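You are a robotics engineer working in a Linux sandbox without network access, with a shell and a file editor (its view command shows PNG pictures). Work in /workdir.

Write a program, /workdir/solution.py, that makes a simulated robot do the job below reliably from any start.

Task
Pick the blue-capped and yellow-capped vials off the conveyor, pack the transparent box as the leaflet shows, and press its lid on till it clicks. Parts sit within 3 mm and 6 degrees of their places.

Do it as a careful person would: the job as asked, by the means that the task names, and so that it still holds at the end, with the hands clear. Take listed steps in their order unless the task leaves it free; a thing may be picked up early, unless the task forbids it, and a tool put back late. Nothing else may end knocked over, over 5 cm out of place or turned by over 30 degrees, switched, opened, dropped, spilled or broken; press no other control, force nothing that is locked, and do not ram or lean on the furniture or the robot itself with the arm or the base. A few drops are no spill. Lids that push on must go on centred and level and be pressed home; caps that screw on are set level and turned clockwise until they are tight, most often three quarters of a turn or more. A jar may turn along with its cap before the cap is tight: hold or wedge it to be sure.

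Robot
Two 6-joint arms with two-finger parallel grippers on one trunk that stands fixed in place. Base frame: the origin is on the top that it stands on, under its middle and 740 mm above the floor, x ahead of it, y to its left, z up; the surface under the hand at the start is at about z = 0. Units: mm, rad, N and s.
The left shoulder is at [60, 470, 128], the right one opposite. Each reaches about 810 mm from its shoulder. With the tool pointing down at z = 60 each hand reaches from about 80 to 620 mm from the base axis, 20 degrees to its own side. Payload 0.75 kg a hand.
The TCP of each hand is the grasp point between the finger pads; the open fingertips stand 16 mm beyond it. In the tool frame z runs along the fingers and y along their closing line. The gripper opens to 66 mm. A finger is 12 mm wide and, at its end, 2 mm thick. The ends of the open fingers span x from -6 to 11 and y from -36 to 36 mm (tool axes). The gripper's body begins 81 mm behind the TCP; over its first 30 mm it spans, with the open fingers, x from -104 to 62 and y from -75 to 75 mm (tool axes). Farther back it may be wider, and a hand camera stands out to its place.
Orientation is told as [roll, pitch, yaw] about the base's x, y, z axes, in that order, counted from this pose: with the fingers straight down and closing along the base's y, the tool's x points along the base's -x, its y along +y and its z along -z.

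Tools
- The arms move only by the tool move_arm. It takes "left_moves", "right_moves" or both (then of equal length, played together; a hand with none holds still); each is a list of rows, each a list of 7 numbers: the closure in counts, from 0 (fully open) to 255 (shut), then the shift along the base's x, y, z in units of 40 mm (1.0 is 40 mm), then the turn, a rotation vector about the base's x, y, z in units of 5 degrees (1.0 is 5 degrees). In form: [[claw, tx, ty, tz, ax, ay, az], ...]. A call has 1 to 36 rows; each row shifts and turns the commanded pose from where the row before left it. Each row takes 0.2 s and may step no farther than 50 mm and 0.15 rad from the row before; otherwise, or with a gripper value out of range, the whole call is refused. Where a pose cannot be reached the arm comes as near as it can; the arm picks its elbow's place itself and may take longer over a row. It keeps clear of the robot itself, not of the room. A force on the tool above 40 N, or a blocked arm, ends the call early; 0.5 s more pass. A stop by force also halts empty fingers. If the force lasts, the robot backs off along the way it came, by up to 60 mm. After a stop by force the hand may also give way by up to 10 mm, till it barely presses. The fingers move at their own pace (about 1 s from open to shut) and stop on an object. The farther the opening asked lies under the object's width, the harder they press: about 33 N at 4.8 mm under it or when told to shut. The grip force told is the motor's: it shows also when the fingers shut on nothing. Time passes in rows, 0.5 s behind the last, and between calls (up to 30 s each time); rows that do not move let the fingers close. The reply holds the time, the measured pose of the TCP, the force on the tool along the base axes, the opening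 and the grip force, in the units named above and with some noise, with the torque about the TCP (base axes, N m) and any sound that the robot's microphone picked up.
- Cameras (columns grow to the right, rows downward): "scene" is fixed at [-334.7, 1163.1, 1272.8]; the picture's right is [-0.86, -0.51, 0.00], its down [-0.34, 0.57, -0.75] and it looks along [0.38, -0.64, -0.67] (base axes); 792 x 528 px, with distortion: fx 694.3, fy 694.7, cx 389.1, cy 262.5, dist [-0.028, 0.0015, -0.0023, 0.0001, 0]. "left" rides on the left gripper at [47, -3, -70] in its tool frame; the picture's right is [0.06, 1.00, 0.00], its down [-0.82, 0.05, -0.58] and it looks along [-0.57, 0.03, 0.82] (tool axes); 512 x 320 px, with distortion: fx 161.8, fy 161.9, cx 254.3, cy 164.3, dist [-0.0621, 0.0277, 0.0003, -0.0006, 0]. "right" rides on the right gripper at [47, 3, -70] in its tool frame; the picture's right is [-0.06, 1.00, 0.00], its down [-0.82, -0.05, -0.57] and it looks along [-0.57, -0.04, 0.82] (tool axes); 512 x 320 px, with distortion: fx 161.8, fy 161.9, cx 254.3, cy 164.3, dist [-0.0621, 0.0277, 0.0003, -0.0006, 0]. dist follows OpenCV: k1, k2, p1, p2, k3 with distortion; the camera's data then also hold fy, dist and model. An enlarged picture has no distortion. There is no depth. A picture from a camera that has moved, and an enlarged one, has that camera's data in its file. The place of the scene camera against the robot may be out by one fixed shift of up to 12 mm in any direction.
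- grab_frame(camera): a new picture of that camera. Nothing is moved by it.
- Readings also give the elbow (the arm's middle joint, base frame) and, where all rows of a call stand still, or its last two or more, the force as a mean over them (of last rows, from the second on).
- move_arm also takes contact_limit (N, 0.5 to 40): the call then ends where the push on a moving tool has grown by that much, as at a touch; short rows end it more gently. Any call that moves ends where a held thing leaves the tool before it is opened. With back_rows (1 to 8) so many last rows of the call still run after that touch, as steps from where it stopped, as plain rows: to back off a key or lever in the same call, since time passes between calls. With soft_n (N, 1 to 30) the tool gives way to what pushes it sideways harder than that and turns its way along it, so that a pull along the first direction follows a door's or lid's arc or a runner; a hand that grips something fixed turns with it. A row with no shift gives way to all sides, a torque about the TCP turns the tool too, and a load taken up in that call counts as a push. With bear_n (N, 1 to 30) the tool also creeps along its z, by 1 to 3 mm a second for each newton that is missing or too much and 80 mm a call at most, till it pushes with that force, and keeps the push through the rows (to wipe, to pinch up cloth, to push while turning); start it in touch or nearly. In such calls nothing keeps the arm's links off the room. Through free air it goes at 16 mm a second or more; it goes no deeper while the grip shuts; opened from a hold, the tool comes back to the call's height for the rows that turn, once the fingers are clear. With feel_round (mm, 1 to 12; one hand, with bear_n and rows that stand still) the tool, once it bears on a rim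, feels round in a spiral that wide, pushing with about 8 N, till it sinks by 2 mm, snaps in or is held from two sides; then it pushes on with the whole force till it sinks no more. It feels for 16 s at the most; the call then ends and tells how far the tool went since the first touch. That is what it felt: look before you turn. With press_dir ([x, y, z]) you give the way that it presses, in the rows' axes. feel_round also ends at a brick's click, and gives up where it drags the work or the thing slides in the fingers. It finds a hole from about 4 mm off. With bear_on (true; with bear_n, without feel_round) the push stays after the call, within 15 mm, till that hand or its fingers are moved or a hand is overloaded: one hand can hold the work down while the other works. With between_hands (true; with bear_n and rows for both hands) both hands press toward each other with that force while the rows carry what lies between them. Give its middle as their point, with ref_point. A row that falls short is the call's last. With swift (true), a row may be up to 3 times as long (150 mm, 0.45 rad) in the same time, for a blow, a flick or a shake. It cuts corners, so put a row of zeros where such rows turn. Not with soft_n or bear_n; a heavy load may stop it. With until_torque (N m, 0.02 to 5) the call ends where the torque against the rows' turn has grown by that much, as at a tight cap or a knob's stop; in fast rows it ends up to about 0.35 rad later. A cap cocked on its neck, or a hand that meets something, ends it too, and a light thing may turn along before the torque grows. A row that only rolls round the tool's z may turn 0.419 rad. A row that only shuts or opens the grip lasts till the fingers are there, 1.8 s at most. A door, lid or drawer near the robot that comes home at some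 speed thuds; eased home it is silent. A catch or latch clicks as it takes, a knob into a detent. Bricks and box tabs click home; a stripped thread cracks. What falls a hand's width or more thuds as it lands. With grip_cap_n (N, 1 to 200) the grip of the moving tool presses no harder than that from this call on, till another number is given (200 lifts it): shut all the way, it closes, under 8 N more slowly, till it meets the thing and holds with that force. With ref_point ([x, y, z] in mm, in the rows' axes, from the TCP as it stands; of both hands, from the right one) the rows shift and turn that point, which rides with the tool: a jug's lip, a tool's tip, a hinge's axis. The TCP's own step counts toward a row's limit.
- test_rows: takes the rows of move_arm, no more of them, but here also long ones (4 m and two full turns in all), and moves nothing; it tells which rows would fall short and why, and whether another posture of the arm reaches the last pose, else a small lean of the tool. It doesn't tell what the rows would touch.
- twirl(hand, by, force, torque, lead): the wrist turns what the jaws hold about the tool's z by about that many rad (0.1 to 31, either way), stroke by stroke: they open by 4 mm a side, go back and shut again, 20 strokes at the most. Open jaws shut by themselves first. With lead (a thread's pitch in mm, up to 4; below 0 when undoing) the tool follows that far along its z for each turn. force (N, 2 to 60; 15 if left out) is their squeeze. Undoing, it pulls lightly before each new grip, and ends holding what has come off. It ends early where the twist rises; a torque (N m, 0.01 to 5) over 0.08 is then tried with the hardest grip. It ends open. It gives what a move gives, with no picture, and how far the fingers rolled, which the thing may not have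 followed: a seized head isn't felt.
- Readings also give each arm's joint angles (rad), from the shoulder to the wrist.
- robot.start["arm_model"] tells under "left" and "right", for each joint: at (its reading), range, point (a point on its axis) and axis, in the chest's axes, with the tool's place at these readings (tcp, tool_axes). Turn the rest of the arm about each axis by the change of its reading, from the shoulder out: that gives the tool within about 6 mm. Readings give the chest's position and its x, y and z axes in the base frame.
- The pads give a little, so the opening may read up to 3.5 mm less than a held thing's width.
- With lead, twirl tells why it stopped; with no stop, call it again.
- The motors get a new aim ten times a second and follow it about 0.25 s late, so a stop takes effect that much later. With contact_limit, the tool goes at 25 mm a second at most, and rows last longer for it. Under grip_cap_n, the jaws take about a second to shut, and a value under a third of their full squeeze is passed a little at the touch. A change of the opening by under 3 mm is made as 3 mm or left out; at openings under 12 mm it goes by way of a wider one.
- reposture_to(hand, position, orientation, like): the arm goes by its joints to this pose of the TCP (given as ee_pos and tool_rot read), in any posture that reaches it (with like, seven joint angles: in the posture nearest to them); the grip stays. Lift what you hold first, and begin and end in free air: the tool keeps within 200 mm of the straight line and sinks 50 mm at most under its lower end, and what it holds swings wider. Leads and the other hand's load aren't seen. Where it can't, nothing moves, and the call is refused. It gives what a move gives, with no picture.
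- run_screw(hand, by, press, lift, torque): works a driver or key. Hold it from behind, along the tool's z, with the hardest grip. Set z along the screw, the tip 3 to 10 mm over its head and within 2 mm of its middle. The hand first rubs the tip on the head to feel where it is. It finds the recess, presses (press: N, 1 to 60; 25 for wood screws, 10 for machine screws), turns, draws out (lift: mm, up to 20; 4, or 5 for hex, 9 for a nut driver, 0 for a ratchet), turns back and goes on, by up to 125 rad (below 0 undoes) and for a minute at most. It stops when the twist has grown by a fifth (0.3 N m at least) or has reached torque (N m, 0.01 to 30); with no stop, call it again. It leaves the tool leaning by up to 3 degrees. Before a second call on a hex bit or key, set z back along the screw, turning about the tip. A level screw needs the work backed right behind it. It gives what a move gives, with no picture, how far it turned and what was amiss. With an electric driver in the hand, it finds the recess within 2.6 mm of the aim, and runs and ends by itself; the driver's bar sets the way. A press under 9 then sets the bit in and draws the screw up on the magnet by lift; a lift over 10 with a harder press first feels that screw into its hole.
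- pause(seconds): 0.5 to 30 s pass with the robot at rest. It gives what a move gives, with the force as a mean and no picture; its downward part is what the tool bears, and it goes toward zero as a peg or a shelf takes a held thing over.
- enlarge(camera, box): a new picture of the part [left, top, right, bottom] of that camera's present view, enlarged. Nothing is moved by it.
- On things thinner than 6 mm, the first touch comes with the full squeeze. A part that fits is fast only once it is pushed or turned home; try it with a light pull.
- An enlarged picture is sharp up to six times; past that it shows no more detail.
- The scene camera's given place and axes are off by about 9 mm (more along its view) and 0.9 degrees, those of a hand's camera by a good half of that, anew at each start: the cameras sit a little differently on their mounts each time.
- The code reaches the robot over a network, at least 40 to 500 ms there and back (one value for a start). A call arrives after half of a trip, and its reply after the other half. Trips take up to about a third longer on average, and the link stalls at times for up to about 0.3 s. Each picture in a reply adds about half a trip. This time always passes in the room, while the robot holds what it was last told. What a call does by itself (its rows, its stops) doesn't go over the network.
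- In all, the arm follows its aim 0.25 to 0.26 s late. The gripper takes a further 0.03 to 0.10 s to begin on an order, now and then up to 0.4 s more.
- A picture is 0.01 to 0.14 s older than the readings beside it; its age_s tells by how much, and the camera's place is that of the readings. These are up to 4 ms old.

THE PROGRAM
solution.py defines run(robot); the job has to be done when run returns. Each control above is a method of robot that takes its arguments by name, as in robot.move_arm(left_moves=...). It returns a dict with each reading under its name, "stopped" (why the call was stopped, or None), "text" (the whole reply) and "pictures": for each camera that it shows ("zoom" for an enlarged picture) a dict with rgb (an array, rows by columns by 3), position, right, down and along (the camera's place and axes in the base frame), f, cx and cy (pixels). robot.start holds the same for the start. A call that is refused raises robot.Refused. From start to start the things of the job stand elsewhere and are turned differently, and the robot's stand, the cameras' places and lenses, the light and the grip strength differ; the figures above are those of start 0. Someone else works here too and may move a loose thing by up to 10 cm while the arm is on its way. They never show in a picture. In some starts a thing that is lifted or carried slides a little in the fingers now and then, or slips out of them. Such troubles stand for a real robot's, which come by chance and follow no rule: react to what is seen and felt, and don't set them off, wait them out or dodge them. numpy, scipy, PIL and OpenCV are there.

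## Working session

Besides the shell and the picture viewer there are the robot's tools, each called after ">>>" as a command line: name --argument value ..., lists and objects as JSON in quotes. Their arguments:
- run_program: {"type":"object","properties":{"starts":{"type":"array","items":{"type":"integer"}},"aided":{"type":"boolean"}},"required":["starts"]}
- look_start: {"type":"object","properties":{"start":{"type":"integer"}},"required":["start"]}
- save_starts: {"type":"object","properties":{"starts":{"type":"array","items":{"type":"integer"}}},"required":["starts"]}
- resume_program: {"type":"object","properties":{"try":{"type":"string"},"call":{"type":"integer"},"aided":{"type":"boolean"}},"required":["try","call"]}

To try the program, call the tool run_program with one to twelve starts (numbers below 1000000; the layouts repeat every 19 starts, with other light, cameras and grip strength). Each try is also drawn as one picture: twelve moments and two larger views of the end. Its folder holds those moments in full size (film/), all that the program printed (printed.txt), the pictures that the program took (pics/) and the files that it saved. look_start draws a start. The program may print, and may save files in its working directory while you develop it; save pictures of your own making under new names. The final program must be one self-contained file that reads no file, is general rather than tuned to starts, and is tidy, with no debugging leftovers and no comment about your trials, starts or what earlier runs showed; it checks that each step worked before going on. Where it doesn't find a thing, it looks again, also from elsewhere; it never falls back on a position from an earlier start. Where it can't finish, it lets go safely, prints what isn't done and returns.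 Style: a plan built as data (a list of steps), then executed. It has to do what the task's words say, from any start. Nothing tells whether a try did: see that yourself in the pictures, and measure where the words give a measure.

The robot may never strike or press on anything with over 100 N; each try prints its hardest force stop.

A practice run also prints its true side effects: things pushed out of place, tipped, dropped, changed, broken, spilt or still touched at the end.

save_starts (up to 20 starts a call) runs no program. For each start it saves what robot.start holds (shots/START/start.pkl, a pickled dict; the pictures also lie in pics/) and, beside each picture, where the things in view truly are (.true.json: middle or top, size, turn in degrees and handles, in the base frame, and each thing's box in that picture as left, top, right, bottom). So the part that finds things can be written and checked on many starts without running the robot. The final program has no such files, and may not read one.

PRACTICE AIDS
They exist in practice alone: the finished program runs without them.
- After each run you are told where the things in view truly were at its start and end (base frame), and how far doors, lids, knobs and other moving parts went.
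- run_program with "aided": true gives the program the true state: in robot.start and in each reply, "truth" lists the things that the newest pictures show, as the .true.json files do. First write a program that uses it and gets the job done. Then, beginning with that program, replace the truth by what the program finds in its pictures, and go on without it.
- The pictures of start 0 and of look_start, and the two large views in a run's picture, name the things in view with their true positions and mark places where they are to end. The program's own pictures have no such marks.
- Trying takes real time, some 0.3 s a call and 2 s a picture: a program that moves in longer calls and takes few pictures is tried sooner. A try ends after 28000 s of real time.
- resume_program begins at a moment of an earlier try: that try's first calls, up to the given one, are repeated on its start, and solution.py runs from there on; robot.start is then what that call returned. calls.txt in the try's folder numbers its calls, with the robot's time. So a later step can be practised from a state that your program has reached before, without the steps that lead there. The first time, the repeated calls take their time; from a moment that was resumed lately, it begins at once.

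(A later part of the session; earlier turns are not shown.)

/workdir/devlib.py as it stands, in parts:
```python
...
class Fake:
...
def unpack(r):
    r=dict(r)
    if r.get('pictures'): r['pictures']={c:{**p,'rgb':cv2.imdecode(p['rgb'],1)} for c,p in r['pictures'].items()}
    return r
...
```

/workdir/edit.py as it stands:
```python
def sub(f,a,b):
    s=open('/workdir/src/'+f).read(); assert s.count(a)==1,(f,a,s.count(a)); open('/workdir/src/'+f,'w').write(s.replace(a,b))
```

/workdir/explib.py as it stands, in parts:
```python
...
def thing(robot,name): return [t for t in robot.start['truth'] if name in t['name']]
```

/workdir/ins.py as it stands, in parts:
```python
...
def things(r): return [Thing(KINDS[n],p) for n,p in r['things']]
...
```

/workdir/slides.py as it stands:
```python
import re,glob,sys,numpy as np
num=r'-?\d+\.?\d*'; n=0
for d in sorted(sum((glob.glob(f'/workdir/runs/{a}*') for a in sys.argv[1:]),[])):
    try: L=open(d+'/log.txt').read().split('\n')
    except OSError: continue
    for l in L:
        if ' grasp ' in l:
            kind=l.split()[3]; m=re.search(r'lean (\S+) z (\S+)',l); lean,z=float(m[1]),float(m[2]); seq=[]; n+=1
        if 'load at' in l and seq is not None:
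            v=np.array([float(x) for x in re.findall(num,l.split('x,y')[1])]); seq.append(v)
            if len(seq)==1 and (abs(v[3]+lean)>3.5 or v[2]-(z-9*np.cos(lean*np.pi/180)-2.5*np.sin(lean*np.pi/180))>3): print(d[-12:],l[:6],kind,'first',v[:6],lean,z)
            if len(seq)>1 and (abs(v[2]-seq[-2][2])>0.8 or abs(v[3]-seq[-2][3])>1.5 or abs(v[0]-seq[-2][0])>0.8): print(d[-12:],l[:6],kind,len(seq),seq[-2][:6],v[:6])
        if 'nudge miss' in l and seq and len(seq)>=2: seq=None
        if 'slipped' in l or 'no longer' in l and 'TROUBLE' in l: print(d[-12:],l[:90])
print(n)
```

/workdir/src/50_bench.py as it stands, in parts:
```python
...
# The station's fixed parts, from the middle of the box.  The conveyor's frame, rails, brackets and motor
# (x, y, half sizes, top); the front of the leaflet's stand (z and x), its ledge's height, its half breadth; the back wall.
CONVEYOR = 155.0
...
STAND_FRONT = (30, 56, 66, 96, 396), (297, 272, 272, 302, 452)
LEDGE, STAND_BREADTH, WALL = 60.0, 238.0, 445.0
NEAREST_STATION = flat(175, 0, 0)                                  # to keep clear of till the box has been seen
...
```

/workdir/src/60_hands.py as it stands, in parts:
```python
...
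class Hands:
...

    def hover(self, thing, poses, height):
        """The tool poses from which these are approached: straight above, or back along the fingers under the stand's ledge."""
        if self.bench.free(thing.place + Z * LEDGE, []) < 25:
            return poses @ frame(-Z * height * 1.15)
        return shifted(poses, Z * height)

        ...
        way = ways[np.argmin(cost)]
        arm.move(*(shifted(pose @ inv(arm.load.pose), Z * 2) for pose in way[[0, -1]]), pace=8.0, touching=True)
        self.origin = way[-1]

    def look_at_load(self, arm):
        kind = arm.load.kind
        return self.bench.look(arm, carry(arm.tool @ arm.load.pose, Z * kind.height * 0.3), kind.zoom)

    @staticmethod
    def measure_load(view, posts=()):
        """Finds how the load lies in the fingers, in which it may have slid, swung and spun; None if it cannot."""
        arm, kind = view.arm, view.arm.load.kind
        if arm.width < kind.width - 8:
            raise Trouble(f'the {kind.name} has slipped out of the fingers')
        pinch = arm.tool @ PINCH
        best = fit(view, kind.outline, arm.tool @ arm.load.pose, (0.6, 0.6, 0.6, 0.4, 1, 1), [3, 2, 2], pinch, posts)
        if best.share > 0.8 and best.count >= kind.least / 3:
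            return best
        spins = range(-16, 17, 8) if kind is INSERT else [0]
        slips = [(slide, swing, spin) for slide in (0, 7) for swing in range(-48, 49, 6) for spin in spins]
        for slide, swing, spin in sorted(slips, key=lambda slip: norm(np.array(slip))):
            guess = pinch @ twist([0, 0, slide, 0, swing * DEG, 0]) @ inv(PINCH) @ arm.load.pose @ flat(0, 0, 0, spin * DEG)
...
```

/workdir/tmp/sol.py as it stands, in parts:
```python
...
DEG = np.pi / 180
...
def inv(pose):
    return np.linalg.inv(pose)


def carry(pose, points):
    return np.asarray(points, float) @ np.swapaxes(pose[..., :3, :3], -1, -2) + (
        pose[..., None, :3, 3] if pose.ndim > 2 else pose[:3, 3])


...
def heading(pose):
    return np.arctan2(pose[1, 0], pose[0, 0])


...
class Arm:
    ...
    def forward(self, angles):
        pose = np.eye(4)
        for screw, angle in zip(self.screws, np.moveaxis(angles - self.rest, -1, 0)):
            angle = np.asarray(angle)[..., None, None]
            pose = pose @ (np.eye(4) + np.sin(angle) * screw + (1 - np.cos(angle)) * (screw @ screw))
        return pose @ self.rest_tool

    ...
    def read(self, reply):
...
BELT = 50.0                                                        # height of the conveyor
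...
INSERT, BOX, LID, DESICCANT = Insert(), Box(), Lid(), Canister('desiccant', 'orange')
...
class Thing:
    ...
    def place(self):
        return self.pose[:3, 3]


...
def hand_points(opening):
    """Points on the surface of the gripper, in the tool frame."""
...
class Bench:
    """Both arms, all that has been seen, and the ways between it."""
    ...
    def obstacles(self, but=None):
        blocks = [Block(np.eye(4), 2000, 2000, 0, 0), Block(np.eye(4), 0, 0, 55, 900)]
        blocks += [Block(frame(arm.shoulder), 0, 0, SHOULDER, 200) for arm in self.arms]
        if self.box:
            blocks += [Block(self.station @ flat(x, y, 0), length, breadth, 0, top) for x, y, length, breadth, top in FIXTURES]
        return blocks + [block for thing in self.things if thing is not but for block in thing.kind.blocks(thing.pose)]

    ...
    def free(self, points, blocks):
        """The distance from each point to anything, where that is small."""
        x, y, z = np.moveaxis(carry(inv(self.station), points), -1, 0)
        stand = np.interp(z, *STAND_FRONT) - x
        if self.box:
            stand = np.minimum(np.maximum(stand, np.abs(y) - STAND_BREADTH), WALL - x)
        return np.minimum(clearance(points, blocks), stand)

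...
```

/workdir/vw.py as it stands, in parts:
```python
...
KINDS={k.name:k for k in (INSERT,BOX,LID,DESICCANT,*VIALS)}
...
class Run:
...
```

```bash
cd /workdir && cat > t49.py <<'E'
from vw import *
R=Run('024_128'); b=Bench(Fake(unpack(R.start))); v=R.views[422]
b.things=[Thing(KINDS[n],p) for n,p in v['things']]; b.box=b.things[0]; des=[t for t in b.things if t.kind is DESICCANT][0]
print('des in station',carry(inv(b.station),des.place), heading(b.station)/DEG)
arm=b.arms[1]
for call,ref in ((423,422),(424,422),(432,431),(433,431),(434,431)):
    v=R.views[ref]
    arm.read(R.log[ref-2][2]); A=arm.forward(v['angles'])
    name,k,r=R.log[call-1]; arm.read(r); B=arm.forward(arm.angles)
    P=v['tool']@inv(A)@B
    pts=hand_points(r['right_gripper_width']); W=carry(P,pts); f=b.free(W,b.obstacles(des)); o=np.argsort(f)[:4]
    print(call,name,len(k.get('right_moves',[])),'tcp',P[:3,3],'yaw %.0f lean %.0f'%(np.arctan2(-P[0,1],P[1,1])/DEG,np.arccos(-P[2,2])/DEG),'F',r['right_ft_force'],'T',r['right_ft_torque'],'w',r['right_gripper_width'], r['right_joint angles'], r['right_elbow'])
    for i in o: print('    ',pts[i],carry(inv(b.station),W[i]),'%.1f'%f[i])
    g=b.free(W,[]); i=np.argmin(g); print('   stand',pts[i],carry(inv(b.station),W[i]),g[i])
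E
python t49.py
```

```text
des in station [ 200.54 -240.25    0.  ] -0.28682617594019516
423 move_arm 8 tcp [ 426.91 -216.58   65.54] yaw 180 lean 19 F [0.6, 0.1, 38.7] T [-0.95, 0.77, 0.06] w 29.4 [0.524, 0.585, 0.0, 1.293, 0.195, 1.574, -2.625] [247.1, -362.0, 344.9]
     [-2.  16.7 16. ] [ 190.84 -255.8    50.88] 1.2
     [-2.  14.7 16. ] [ 190.85 -253.8    50.91] 1.2
     [ -2.  -14.7  16. ] [ 190.96 -224.4    51.32] 1.6
     [ -2.  -16.7  16. ] [ 190.96 -222.4    51.34] 1.7
   stand [ 62.  11. -68.] [ 279.11 -251.23  108.95] 29.36658485607461
424 move_arm 8 tcp [ 427.24 -217.4    65.69] yaw 179 lean 19 F [-2.1, -1.8, 0.6] T [0.1, -0.19, -0.04] w 28.2 [0.522, 0.585, 0.0, 1.295, 0.195, 1.574, -2.623] [247.0, -363.2, 345.1]
     [-2.  16.1 16. ] [ 191.13 -256.     51.05] 1.5
     [-2.  14.1 16. ] [ 191.15 -254.     51.07] 1.6
     [ -2.  -14.1  16. ] [ 191.35 -225.8    51.45] 2.0
     [ -2.  -16.1  16. ] [ 191.36 -223.8    51.47] 2.0
   stand [ 62. -11. -68.] [ 279.56 -230.29  109.41] 29.142548684114217
432 move_arm 8 tcp [ 430.43 -217.64   42.06] yaw 180 lean 20 F [2.9, 2.6, 3.9] T [-0.11, 0.33, 0.01] w 28.2 [0.524, 0.632, 0.0, 1.297, 0.183, 1.541, -2.635] [255.0, -357.0, 335.1]
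     [ -9.56 -22.58  -2.  ] [ 193.23 -217.8    47.1 ] 3.2
     [ -9.56 -14.1   -2.  ] [ 193.26 -226.28   47.13] 3.3
     [-9.56 14.1  -2.  ] [ 193.36 -254.47   47.23] 3.4
     [-9.56 22.58 -2.  ] [ 193.39 -262.95   47.26] 3.4
   stand [ 62. -11. -68.] [ 282.94 -228.92   85.02] 8.077928595620847
433 move_arm 3 tcp [ 430.41 -217.7    41.03] yaw -180 lean 20 F [3.4, 3.1, 8.1] T [-0.16, 0.12, 0.05] w 18.2 [0.522, 0.632, 0.0, 1.3, 0.185, 1.538, -2.641] [254.9, -357.9, 335.0]
     [ -9.56 -17.58  -2.  ] [ 193.17 -222.91   46.16] 3.2
     [-9.56 -9.1  -2.  ] [ 193.23 -231.39   46.16] 3.2
     [-9.56  9.1  -2.  ] [ 193.36 -249.59   46.15] 3.4
     [-9.56 17.58 -2.  ] [ 193.42 -258.07   46.14] 3.4
   stand [ 62. -11. -68.] [ 282.92 -228.87   83.96] 7.0413749057101995
434 move_arm 3 tcp [ 430.38 -217.75   41.  ] yaw -180 lean 20 F [2.5, 1.7, 7.6] T [-0.13, 0.02, 0.01] w 18.2 [0.522, 0.632, 0.0, 1.3, 0.185, 1.538, -2.641] [254.9, -357.9, 335.0]
     [ -9.56 -17.58  -2.  ] [ 193.16 -222.95   46.15] 3.2
     [-9.56 -9.1  -2.  ] [ 193.21 -231.43   46.14] 3.2
     [-9.56  9.1  -2.  ] [ 193.32 -249.63   46.12] 3.3
     [-9.56 17.58 -2.  ] [ 193.37 -258.11   46.12] 3.4
   stand [ 62. -11. -68.] [ 282.93 -229.01   83.87] 6.941462502406466
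```

```bash
cd /workdir && cat t43.py; python t43.py 024; python slides.py 024 | tail -20; grep -h "learn.*insert\|learn.*box" runs/024_start124/log.txt | tail -16; grep -h holder runs/024_start124/log.txt | cut -c1-90
```

```text
from vw import *
import re
num=r'-?\d+\.?\d*'
rows=[]
for d in sorted(glob.glob(f'/workdir/runs/{sys.argv[1]}*')):
    R=Run(d.split('/')[-1]); L=open(d+'/log.txt').read().split('\n')
    fits={}
    for c,name,o,pose,share,count in R.fits: fits.setdefault((c,name,o),[]).append((pose,share,count))
    for i,l in enumerate(L):
        c=int(l[1:l.find(']')]) if l else 0
        if ' grasp ' in l: kind=' '.join(l.split('[')[1].split()[3:]); side=l.split()[2]
        if 'holder' in l and 'kept' not in l: A=c
        if 'sinks True' in l and 'capped' in kind and [float(x) for x in re.findall(num,l.split('off')[1])][2]<5:
            vA=R.view(A); vB=R.view(c); hA=vA.pose@fits[(A,'insert','openings')][-1][0]
            load=vB.arm.tool@vB.arm.load.pose
            loadA=vB.arm.tool@inv(vA.arm.tool)@vA.pose@max(fits[(A,kind,'outline')],key=lambda f:f[1]*f[2])[0]
            posts=posts_of([Thing(KINDS[kind],load),*vB.things])
            f=fit(vB,INSERT.openings,hA,(1.5,1.5,1,0.3,0.3,0.7),[4,3,2,2],flat(*load[:2,3],4),posts)
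            if f.share<0.55 or f.count<15: continue
            hole=min(SPOTS[:12],key=lambda s:norm((hA@s-load)[:3,3]))
            T=vB.arm.tool; yaw=np.arctan2(-T[0,1],T[1,1]); Q=turn(-Z*yaw)
            pB=(f.pose@hole)[:3,3]; pA=(hA@hole)[:3,3]
            foot=lambda P:carry(P,Z*7)
            rows.append((int(d[-3:]),side=='left',yaw,np.arccos(-T[2,2]),*(Q@(foot(loadA)-pB))[:2],*(Q@(pB-pA)),*(Q@(foot(loadA)-pA))[:2],f.share,f.count))
rows=np.array(rows); np.save('tmp/bias.npy',rows)
print('run side n | yaw lean | vial-hole after | hole moved | vial - hole before')
for r in np.unique(rows[:,0]):
    for s in (0,1):
        m=rows[(rows[:,0]==r)&(rows[:,1]==s)]
        if len(m): print(int(r),s,len(m),(m[:,2:4].mean(0)/DEG).round(),m[:,4:6].mean(0),m[:,6:9].mean(0),m[:,9:11].mean(0))
print(rows[:,4:].mean(0),rows[:,4:].std(0))
im=np.full((400,1200,3),255,np.uint8)
for k,(a,b) in enumerate(((4,5),(6,7),(9,10))):
    for j in (0,1,2): cv2.circle(im,(200+400*k,200),70*j+1,(200,200,200),1)
    for r in rows: cv2.circle(im,(int(200+400*k+70*r[a]),int(200-70*r[b])),3,(255,0,0) if r[1] else (0,0,255),-1)
sheet([im],1)
run side n | yaw lean | vial-hole after | hole moved | vial - hole before
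124 0 5 [60. 11.] [ 0.63 -0.39] [-0.64 -0.03  0.18] [-0.   -0.42]
124 1 4 [-64.  11.] [0.04 0.29] [-0.66  0.26  0.13] [-0.62  0.55]
125 0 5 [55. 10.] [-0.01 -0.36] [-0.36 -0.04  0.14] [-0.37 -0.4 ]
125 1 5 [-38.  13.] [0.79 0.11] [-0.78  0.34  0.06] [0.01 0.45]
126 0 6 [35. 16.] [ 0.39 -0.2 ] [-0.48 -0.09 -0.16] [-0.09 -0.29]
126 1 5 [-45.  11.] [ 0.64 -0.07] [-0.36  0.01  0.13] [ 0.29 -0.07]
127 0 3 [21. 17.] [0.7  0.32] [-0.24  0.13 -0.25] [0.45 0.45]
127 1 5 [-57.  11.] [0.21 0.32] [-0.31  0.15  0.01] [-0.1   0.46]
128 0 5 [74. 11.] [0.4 0.1] [-0.95 -0.06 -0.02] [-0.55  0.04]
128 1 7 [-73.  10.] [0.05 0.15] [-0.63  0.48 -0.03] [-0.59  0.63]
129 0 3 [76. 20.] [ 0.65 -0.4 ] [-0.19  0.03 -0.15] [ 0.46 -0.37]
129 1 7 [-55.  13.] [0.51 0.27] [-0.29  0.17 -0.12] [0.22 0.44]
130 0 3 [39. 17.] [0.69 0.3 ] [-0.33 -0.14  0.08] [0.36 0.16]
130 1 5 [-42.  13.] [ 0.23 -0.02] [-0.62 -0.01  0.1 ] [-0.39 -0.03]
131 0 4 [86. 19.] [ 0.45 -0.35] [-0.75  0.02 -0.01] [-0.3  -0.33]
131 1 6 [-60.  14.] [ 0.4  -0.26] [-0.52 -0.23 -0.08] [-0.12 -0.48]
132 0 6 [64. 16.] [ 0.06 -0.3 ] [-0.4  -0.15  0.1 ] [-0.34 -0.45]
132 1 3 [-61.  14.] [ 0.07 -0.  ] [-0.31 -0.36 -0.04] [-0.24 -0.37]
134 0 3 [75. 13.] [-0.27  0.48] [-0.75  0.08  0.06] [-1.02  0.56]
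134 1 6 [-45.  13.] [0.23 0.17] [-0.26 -0.01 -0.01] [-0.03  0.17]
136 0 4 [66. 13.] [ 0.1  -0.06] [-0.27  0.    0.19] [-0.17 -0.06]
136 1 5 [-55.  15.] [0.03 0.14] [-0.48  0.31  0.17] [-0.44  0.45]
155 0 4 [63. 15.] [ 0.09 -0.14] [-0.62 -0.18 -0.06] [-0.53 -0.32]
155 1 6 [-64.  13.] [-0.1  -0.21] [-0.64 -0.31 -0.11] [-0.75 -0.52]
[ 0.28 -0.02 -0.5   0.02  0.01 -0.22  0.01  0.81 66.66] [ 0.52  0.54  0.5   0.39  0.2   0.68  0.73  0.13 48.67]
024_start127 [42]   insert first [-0.44  0.06 35.2  -0.1   0.1   0.99] 0.0 38.0
024_start127 [477]  lid 2 [  1.38   0.47  21.2  -25.2   -0.3    0.81] [  0.89   0.82  28.1  -25.1    0.3    0.93]
024_start129 [457]  lid 2 [-1.00e-02  2.40e-01  2.39e+01 -3.50e+01  2.00e-01  8.70e-01] [  0.84   0.25  23.1  -34.9    0.5    0.85]
024_start130 [157]  yellow-capped 2 [  0.67   0.07  37.3  -10.2    0.     1.  ] [  1.63   0.12  37.4  -10.4    0.1    0.96]
024_start131 [393] TROUBLE the desiccant is no longer where it was
024_start132 [153]  yellow-capped 2 [-0.8   0.27 36.4  -9.8  -0.1   1.  ] [ -1.23   0.32  38.5  -10.1   -0.1    1.  ]
024_start136 [107]  yellow-capped 2 [ -1.03  -0.32  41.   -24.7   -0.3    1.  ] [ -1.08  -0.29  41.6  -21.9   -0.3    0.96]
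182
[20] learn left insert 0.48 [141. 285.   0.] 149.59 share 0.97 n 434
[22] learn left insert 0.62 [141.02 285.01   0.  ] 149.58 share 0.98 n 298
[26] learn left box 0.77 [187.45 -23.82   0.  ] 90.78 share 1.00 n 199
[28] learn left box 0.45 [187.45 -24.5    0.  ] 90.77 share 0.92 n 186
[30] learn left box 0.48 [187.45 -24.36   0.  ] 90.81 share 1.00 n 213
[72] learn left insert 0.46 [186.91 -23.22   4.  ] 90.87 share 0.95 n 325
[74] learn left insert 0.59 [186.69 -23.49   4.  ] 90.85 share 1.00 n 403
[77] learn right insert 0.02 [181.18 -24.79   4.  ] 90.23 share 0.99 n 390
[79] learn right insert 0.27 [180.59 -24.41   4.  ] 90.15 share 0.92 n 412
[81] learn right insert 0.24 [176.74 -24.74   4.  ] 89.69 share 0.93 n 334
[83] learn right insert 0.22 [177.81 -24.98   4.  ] 89.82 share 1.00 n 375
[85] learn right insert 1.01 [176.94 -25.1    4.  ] 89.71 share 0.93 n 424
[87] learn right insert 1.23 [176.85 -25.17   4.  ] 89.70 share 0.98 n 441
[89] learn right insert 1.21 [177.44 -25.28   4.  ] 89.78 share 1.00 n 441
[91] learn right insert 1.26 [177.46 -25.28   4.  ] 89.78 share 0.96 n 436
[93] learn right insert 1.29 [177.47 -25.33   4.  ] 89.78 share 0.94 n 427
[47]   holder kept
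[49]   holder kept
[55]   holder kept
[57]   holder kept
[117]   holder [ 0.18  0.14 -0.6  -0.06  0.04  0.02]
[119]   holder [ 0.17  0.02  0.55 -0.08 -0.08  0.06]
[143]   holder [-0.03  1.32  0.26  0.19  0.06  0.01]
[145]   holder [ 0.08 -0.    0.15  0.05  0.11  0.06]
[168]   holder [ 0.05 -0.61  0.19  0.01  0.14  0.01]
[170]   holder [ 0.32 -0.17 -0.43  0.01 -0.09 -0.04]
[193]   holder [ 0.7  -0.99 -0.26 -0.11  0.01 -0.07]
[195]   holder [ 0.02  0.22  0.11 -0.03 -0.02  0.01]
[220]   holder [ 0.1  -0.54  0.25  0.07  0.09  0.08]
[222]   holder [-0.21  0.12  0.01 -0.    0.05  0.08]
[245]   holder [0.75 0.02 0.44 0.11 0.07 0.08]
[247]   holder [ 0.02 -0.01  0.02 -0.02  0.06 -0.01]
[270]   holder [ 1.23  0.45 -0.16  0.    0.07  0.11]
[272]   holder [ 0.08  0.09 -0.15 -0.    0.07  0.02]
[295]   holder [ 1.13  0.68  0.32  0.09  0.   -0.07]
[297]   holder [-0.02 -0.09 -0.19  0.01 -0.01 -0.03]
[319]   holder [ 0.53  0.74 -0.16  0.   -0.01  0.04]
[321]   holder [-0.2  -0.03  0.24  0.01  0.02 -0.04]
[343]   holder [ 1.5  -0.44  0.   -0.17 -0.08 -0.17]
[345]   holder [-0.52  0.27  0.05 -0.08 -0.02 -0.05]
[368]   holder [ 1.53  0.49 -0.25  0.    0.03  0.09]
[370]   holder [-0.47 -0.13  0.06 -0.   -0.03 -0.11]
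[391]   holder [ 1.22  0.1  -0.28 -0.07 -0.08 -0.16]
[393]   holder [ 0.05  0.09  0.1  -0.01 -0.01  0.01]
[417]   holder [ 0.96  0.9  -0.06 -0.02 -0.02 -0.04]
[419]   holder [ 0.27 -0.49  0.66  0.11  0.07 -0.06]
[447]   holder kept
[449]   holder kept
```

```bash
cd /workdir && cp -r src old/src_024 && python - <<'E'
from edit import sub
sub('src/60_hands.py','''    def hover(self, thing, poses, height):
        """The tool poses from which these are approached: straight above, or back along the fingers under the stand's ledge."""
        if self.bench.free(thing.place + Z * LEDGE, []) < 25:
''','''    @staticmethod
    def hover(thing, poses, height):
        """The tool poses from which these are approached: straight above or, for a small thing on the
        table, which may stand against the conveyor or under the stand's ledge, back along the fingers."""
        if isinstance(thing.kind, Round) and thing.place[2] < BELT:
''')
sub('src/50_bench.py','''the front of the leaflet's stand (z and x), its ledge's height, its half breadth; the back wall.''','''the front of the leaflet's stand with its ledge (z and x), its half breadth; the back wall.''')
sub('src/50_bench.py','LEDGE, STAND_BREADTH, WALL = 60.0, 238.0, 445.0','STAND_BREADTH, WALL = 238.0, 445.0')
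E
grep -n LEDGE src/*.py; cat mkres.py; python mkres.py 024_start128 16
```

```text
src/50_bench.py:17:LEDGE, STAND_BREADTH, WALL = 60.0, 238.0, 445.0
src/60_hands.py:32:        if self.bench.free(thing.place + Z * LEDGE, []) < 25:
# mkres.py run step [experiment file]: build a solution that resumes at that step
import sys,pickle,base64,zlib,subprocess
ck=pickle.load(open(f'/workdir/runs/{sys.argv[1]}/ck.pkl','rb')); k=int(sys.argv[2]); call,blob=ck[k]
open('/workdir/tmp/res.py','w').write((open(sys.argv[3]).read() if len(sys.argv)>3 else '')+f'\nRESUME = ({k}, {base64.b64encode(zlib.compress(blob))!r})\n')
subprocess.run(['/workdir/mk.sh','tmp/res.py']); print('resume at call',call)
resume at call 390Traceback (most recent call last):
  File "<stdin>", line 2, in <module>
  File "/workdir/edit.py", line 2, in sub
    s=open('/workdir/src/'+f).read(); assert s.count(a)==1,(f,a,s.count(a)); open('/workdir/src/'+f,'w').write(s.replace(a,b))
      ~~~~^^^^^^^^^^^^^^^^^^^
FileNotFoundError: [Errno 2] No such file or directory: '/workdir/src/src/60_hands.py'
```

```bash
cd /workdir && python - <<'E'
from edit import sub
sub('60_hands.py','''    def hover(self, thing, poses, height):
        """The tool poses from which these are approached: straight above, or back along the fingers under the stand's ledge."""
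        if self.bench.free(thing.place + Z * LEDGE, []) < 25:
''','''    @staticmethod
    def hover(thing, poses, height):
        """The tool poses from which these are approached: straight above or, for a small thing on the
        table, which may stand against the conveyor or under the stand's ledge, back along the fingers."""
        if isinstance(thing.kind, Round) and thing.place[2] < BELT:
''')
sub('50_bench.py','''the front of the leaflet's stand (z and x), its ledge's height, its half breadth; the back wall.''','''the front of the leaflet's stand with its ledge (z and x), its half breadth; the back wall.''')
sub('50_bench.py','LEDGE, STAND_BREADTH, WALL = 60.0, 238.0, 445.0','STAND_BREADTH, WALL = 238.0, 445.0')
E
grep -n LEDGE src/*.py; python mkres.py 024_start128 16
```

```text
resume at call 390
```

>>> resume_program --try "024_start128" --call 390

```text
start 128: the program ran to its end; ended at 856 s after 83 calls; force stops 0; side effects: none; picture: runs/025_start128/film.png
truly, at the start (base frame, mm): vial insert middle [41.0, 278.0, 19.0], turned -17.0 degrees; blue-capped sample vial middle [387.0, 398.0, 74.0], turned -91.0 degrees; blue-capped sample vial middle [387.0, 455.0, 74.0], turned -136.0 degrees; yellow-capped solvent vial middle [389.0, 280.0, 74.0], turned -79.0 degrees; blue-capped sample vial middle [382.0, 202.0, 74.0], turned -117.0 degrees; blue-capped sample vial middle [385.0, 145.0, 74.0], turned -50.0 degrees; yellow-capped solvent vial middle [372.0, 100.0, 74.0], turned -86.0 degrees; blue-capped sample vial middle [376.0, 43.0, 74.0], turned -85.0 degrees; blue-capped sample vial middle [384.0, -96.0, 74.0], turned -117.0 degrees; yellow-capped solvent vial middle [384.0, -157.0, 74.0], turned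 -138.0 degrees; blue-capped sample vial middle [380.0, -224.0, 74.0], turned -85.0 degrees; blue-capped sample vial middle [377.0, -275.0, 74.0], turned -108.0 degrees; yellow-capped solvent vial middle [372.0, -389.0, 74.0], turned -17.0 degrees; desiccant canister middle [425.0, -215.0, 16.0], turned 78.0 degrees; transparent lid middle [147.0, -254.0, 16.0], turned -93.0 degrees; red-capped sample vial middle [384.0, -34.0, 74.0], turned -134.0 degrees
truly, at the end (base frame, mm): vial insert middle [224.0, 26.0, 23.0], turned 90.0 degrees; blue-capped sample vial middle [182.0, 72.0, 31.0], turned -91.0 degrees; blue-capped sample vial middle [264.0, 72.0, 31.0], turned -151.0 degrees; yellow-capped solvent vial middle [224.0, 72.0, 31.0], turned -111.0 degrees; blue-capped sample vial middle [265.0, 112.0, 31.0], turned -163.0 degrees; blue-capped sample vial middle [183.0, 113.0, 31.0], turned -97.0 degrees; yellow-capped solvent vial middle [223.0, 113.0, 31.0], turned -116.0 degrees; blue-capped sample vial middle [183.0, -18.0, 31.0], turned -176.0 degrees; blue-capped sample vial middle [265.0, -61.0, 31.0], turned -73.0 degrees; yellow-capped solvent vial middle [223.0, -20.0, 31.0], turned -109.0 degrees; blue-capped sample vial middle [182.0, -60.0, 31.0], turned -25.0 degrees; blue-capped sample vial middle [264.0, -18.0, 31.0], turned -108.0 degrees; yellow-capped solvent vial middle [223.0, -61.0, 31.0], turned 56.0 degrees; desiccant canister middle [223.0, 26.0, 38.0], turned -27.0 degrees; transparent lid middle [225.0, 26.0, 72.0], turned -90.0 degrees
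real 118 s, cpu 11 s, calls 83, pictures 26
```

```bash
cd /workdir && awk 'length>120 {print FILENAME":"FNR": "length}' src/*.py | wc -l; awk 'length>120 {print FILENAME":"FNR": "$0}' src/*.py
```

```text
36
src/20_arm.py:106:         return angles + np.linalg.solve(rates.T @ rates + np.eye(6) / (0.04 * DEG) ** 2, rates.T @ (gap(model, pose) * weights))
src/30_vision.py:102:                     for out, far, along, half in ((X, length, Y, breadth), (Y, breadth, X, length)) for side in (-1, 1)))
src/30_vision.py:176:             trials = np.array([pivot @ twist(change + step) @ local for step in np.vstack([np.zeros(6), np.diag(doubt * 1e-3)])])
src/30_vision.py:194:     sides = [view.pixels(carry(inv(camera), points[shown] + side * seen.falling[shown] @ guess[:3, :3].T + shifts[:, None]))
src/30_vision.py:196:     bright, dark = (map_coordinates(view.layer('grey'), [at[..., 1], at[..., 0]], order=1, mode='nearest') for at in sides)
src/30_vision.py:214:     rows, columns = np.nonzero(best >= cv2.dilate(np.float32(best), np.ones((int(24 / cell) | 1,) * 2, np.uint8)) - 1e-7)
src/30_vision.py:216:     return [(best[row, column], middle[0] + (column - half) * cell, middle[1] + (row - half) * cell, *options[which[row, column]])
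src/40_parts.py:43:         return min((pose @ flat(0, 0, 0, turned) for turned in self.turns), key=lambda pose: abs(wrap(heading(pose) - heading(other))))
src/40_parts.py:82:         return sorted((found for found in fits if found.share > 0.85 and found.count > 120 and tilt(found.pose) < 12 * DEG),
src/40_parts.py:103:         rim, foot = (np.multiply(*view.plan('lines', middle, reach + 150, size[2], 3.0)) for size in (self.rim, self.foot))
src/40_parts.py:193:         flanks = [edges(self.width / 2 * out + np.linspace(3, 29, 14)[:, None] * Z, Z, out, self.layer) for out in spokes(between)]
src/50_bench.py:30:     return np.vstack([*fingers, *(patch(length, breadth, step) + [x, 0, z] for x, length, breadth, step, heights in BODY for z in heights)])
src/50_bench.py:42:         least[close] = np.minimum(least[close], np.where((side > 0) & (over > 0), np.hypot(side, over), np.maximum(side, over)))
src/50_bench.py:55:     twisted = np.maximum(np.abs(np.arctan2(y, -x)), np.abs(wrap(np.arctan2(-poses[..., 0, 1], poses[..., 1, 1]) - bearing)))
src/50_bench.py:59:     return np.where(reached, (twisted / (90 * DEG)) ** 2 + (np.maximum(stretch - LONGEST_REACH + 60, 0) / 25) ** 2, np.inf)
src/50_bench.py:86:             own = [(s.angles, s.levers, marks.index(s.mark), inv(s.seen), s.weight) for s in self.sightings if s.arm is arm]
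src/50_bench.py:104:         best = start + least_squares(lambda change: misses(start + change), 0 * start, method='lm', max_nfev=8 * len(start)).x
src/50_bench.py:144:             blocks += [Block(self.station @ flat(x, y, 0), length, breadth, 0, top) for x, y, length, breadth, top in FIXTURES]
src/50_bench.py:199:                 ways += [[start, frame(spot, axes), end] for axes in (end[:3, :3], start[:3, :3], attitude(arm.bearing(spot), 10 * DEG))]
src/50_bench.py:203:             poses = np.concatenate([[start]] + [arm.route(first, second, 20.0) for first, second in zip(stops, stops[1:])])
src/50_bench.py:228:                     poses += [frame(point - axes @ (arm.lens()[:3, 3] + distance * CLEAR_VIEW), axes) for distance in distances]
src/50_bench.py:231:         poses = poses[self.room(poses, hand_points(FULL_OPENING), self.skyline()) > (CLEAR + 10 if arm.calibrated else 45)]
src/50_bench.py:235:         """Takes the camera as straight above a point, and as near this distance and yaw, as it can get; False if it cannot."""
src/60_hands.py:43:         taking = np.max([self.cost(arm, self.hover(thing, poses, height), kind.width + kind.margin, thing) for height in (0, 26)], 0)
src/60_hands.py:47:         seating = np.min([np.roll(seating, round(turned / (2 * np.pi) * len(kind.yaws)), 2) for turned in kind.turns], 0)
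src/60_hands.py:48:         cost = taking + seating + ((LEANS[:, None] - kind.lean) / (15 * DEG)) ** 2 + np.arange(len(grasps))[:, None, None] * 0.7
src/60_hands.py:117:         ways = np.array([[frame((x, y, 0)) @ start @ flat(0, 0, 0, yaw) for x, y, yaw in np.linspace(0 * move, move, 4)] for move in moves])
src/60_hands.py:144:             guess = pinch @ twist([0, 0, slide, 0, swing * DEG, 0]) @ inv(PINCH) @ arm.load.pose @ flat(0, 0, 0, spin * DEG)
src/60_hands.py:169:             found = fit(view, INSERT.openings, guess, (1.5, 1.5, 1, 0.3, 0.3, 0.7), [3, 2, 2], flat(*load.place[:2], BOX.floor), posts)
src/70_job.py:6: SPOTS = [frame(hole + Z * (INSERT.slab - Vial.sink)) for hole in INSERT.holes] + [frame(Z * (INSERT.height - DESICCANT.sink))]
src/70_job.py:72:         """Picks a thing up and lowers it to its spot in the holder; gives the arm, which still holds it, and the seat."""
src/70_job.py:75:         if holder.kind is BOX:                  # the load will hide the box, so it is measured first from that very posture
src/70_job.py:119:             taking, seating = (np.array([(strain(arm, pose @ grasps, SPARE) + strain(arm, shifted(pose @ grasps, Z * LIFT), SPARE)).min(1)
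src/70_job.py:121:                                for poses in ([vial.pose for vial in vials], [self.insert.pose @ SPOTS[hole] for hole in holes]))
src/90_plan.py:12:     *(Step(f'put yellow-capped vial {number + 1} into the middle row', Job.pack_vial, (YELLOW, MIDDLE_ROW)) for number in range(4)),
src/90_plan.py:13:     *(Step(f'put blue-capped vial {number + 1} into an outer row', Job.pack_vial, (BLUE, OUTER_ROWS)) for number in range(8)),
```

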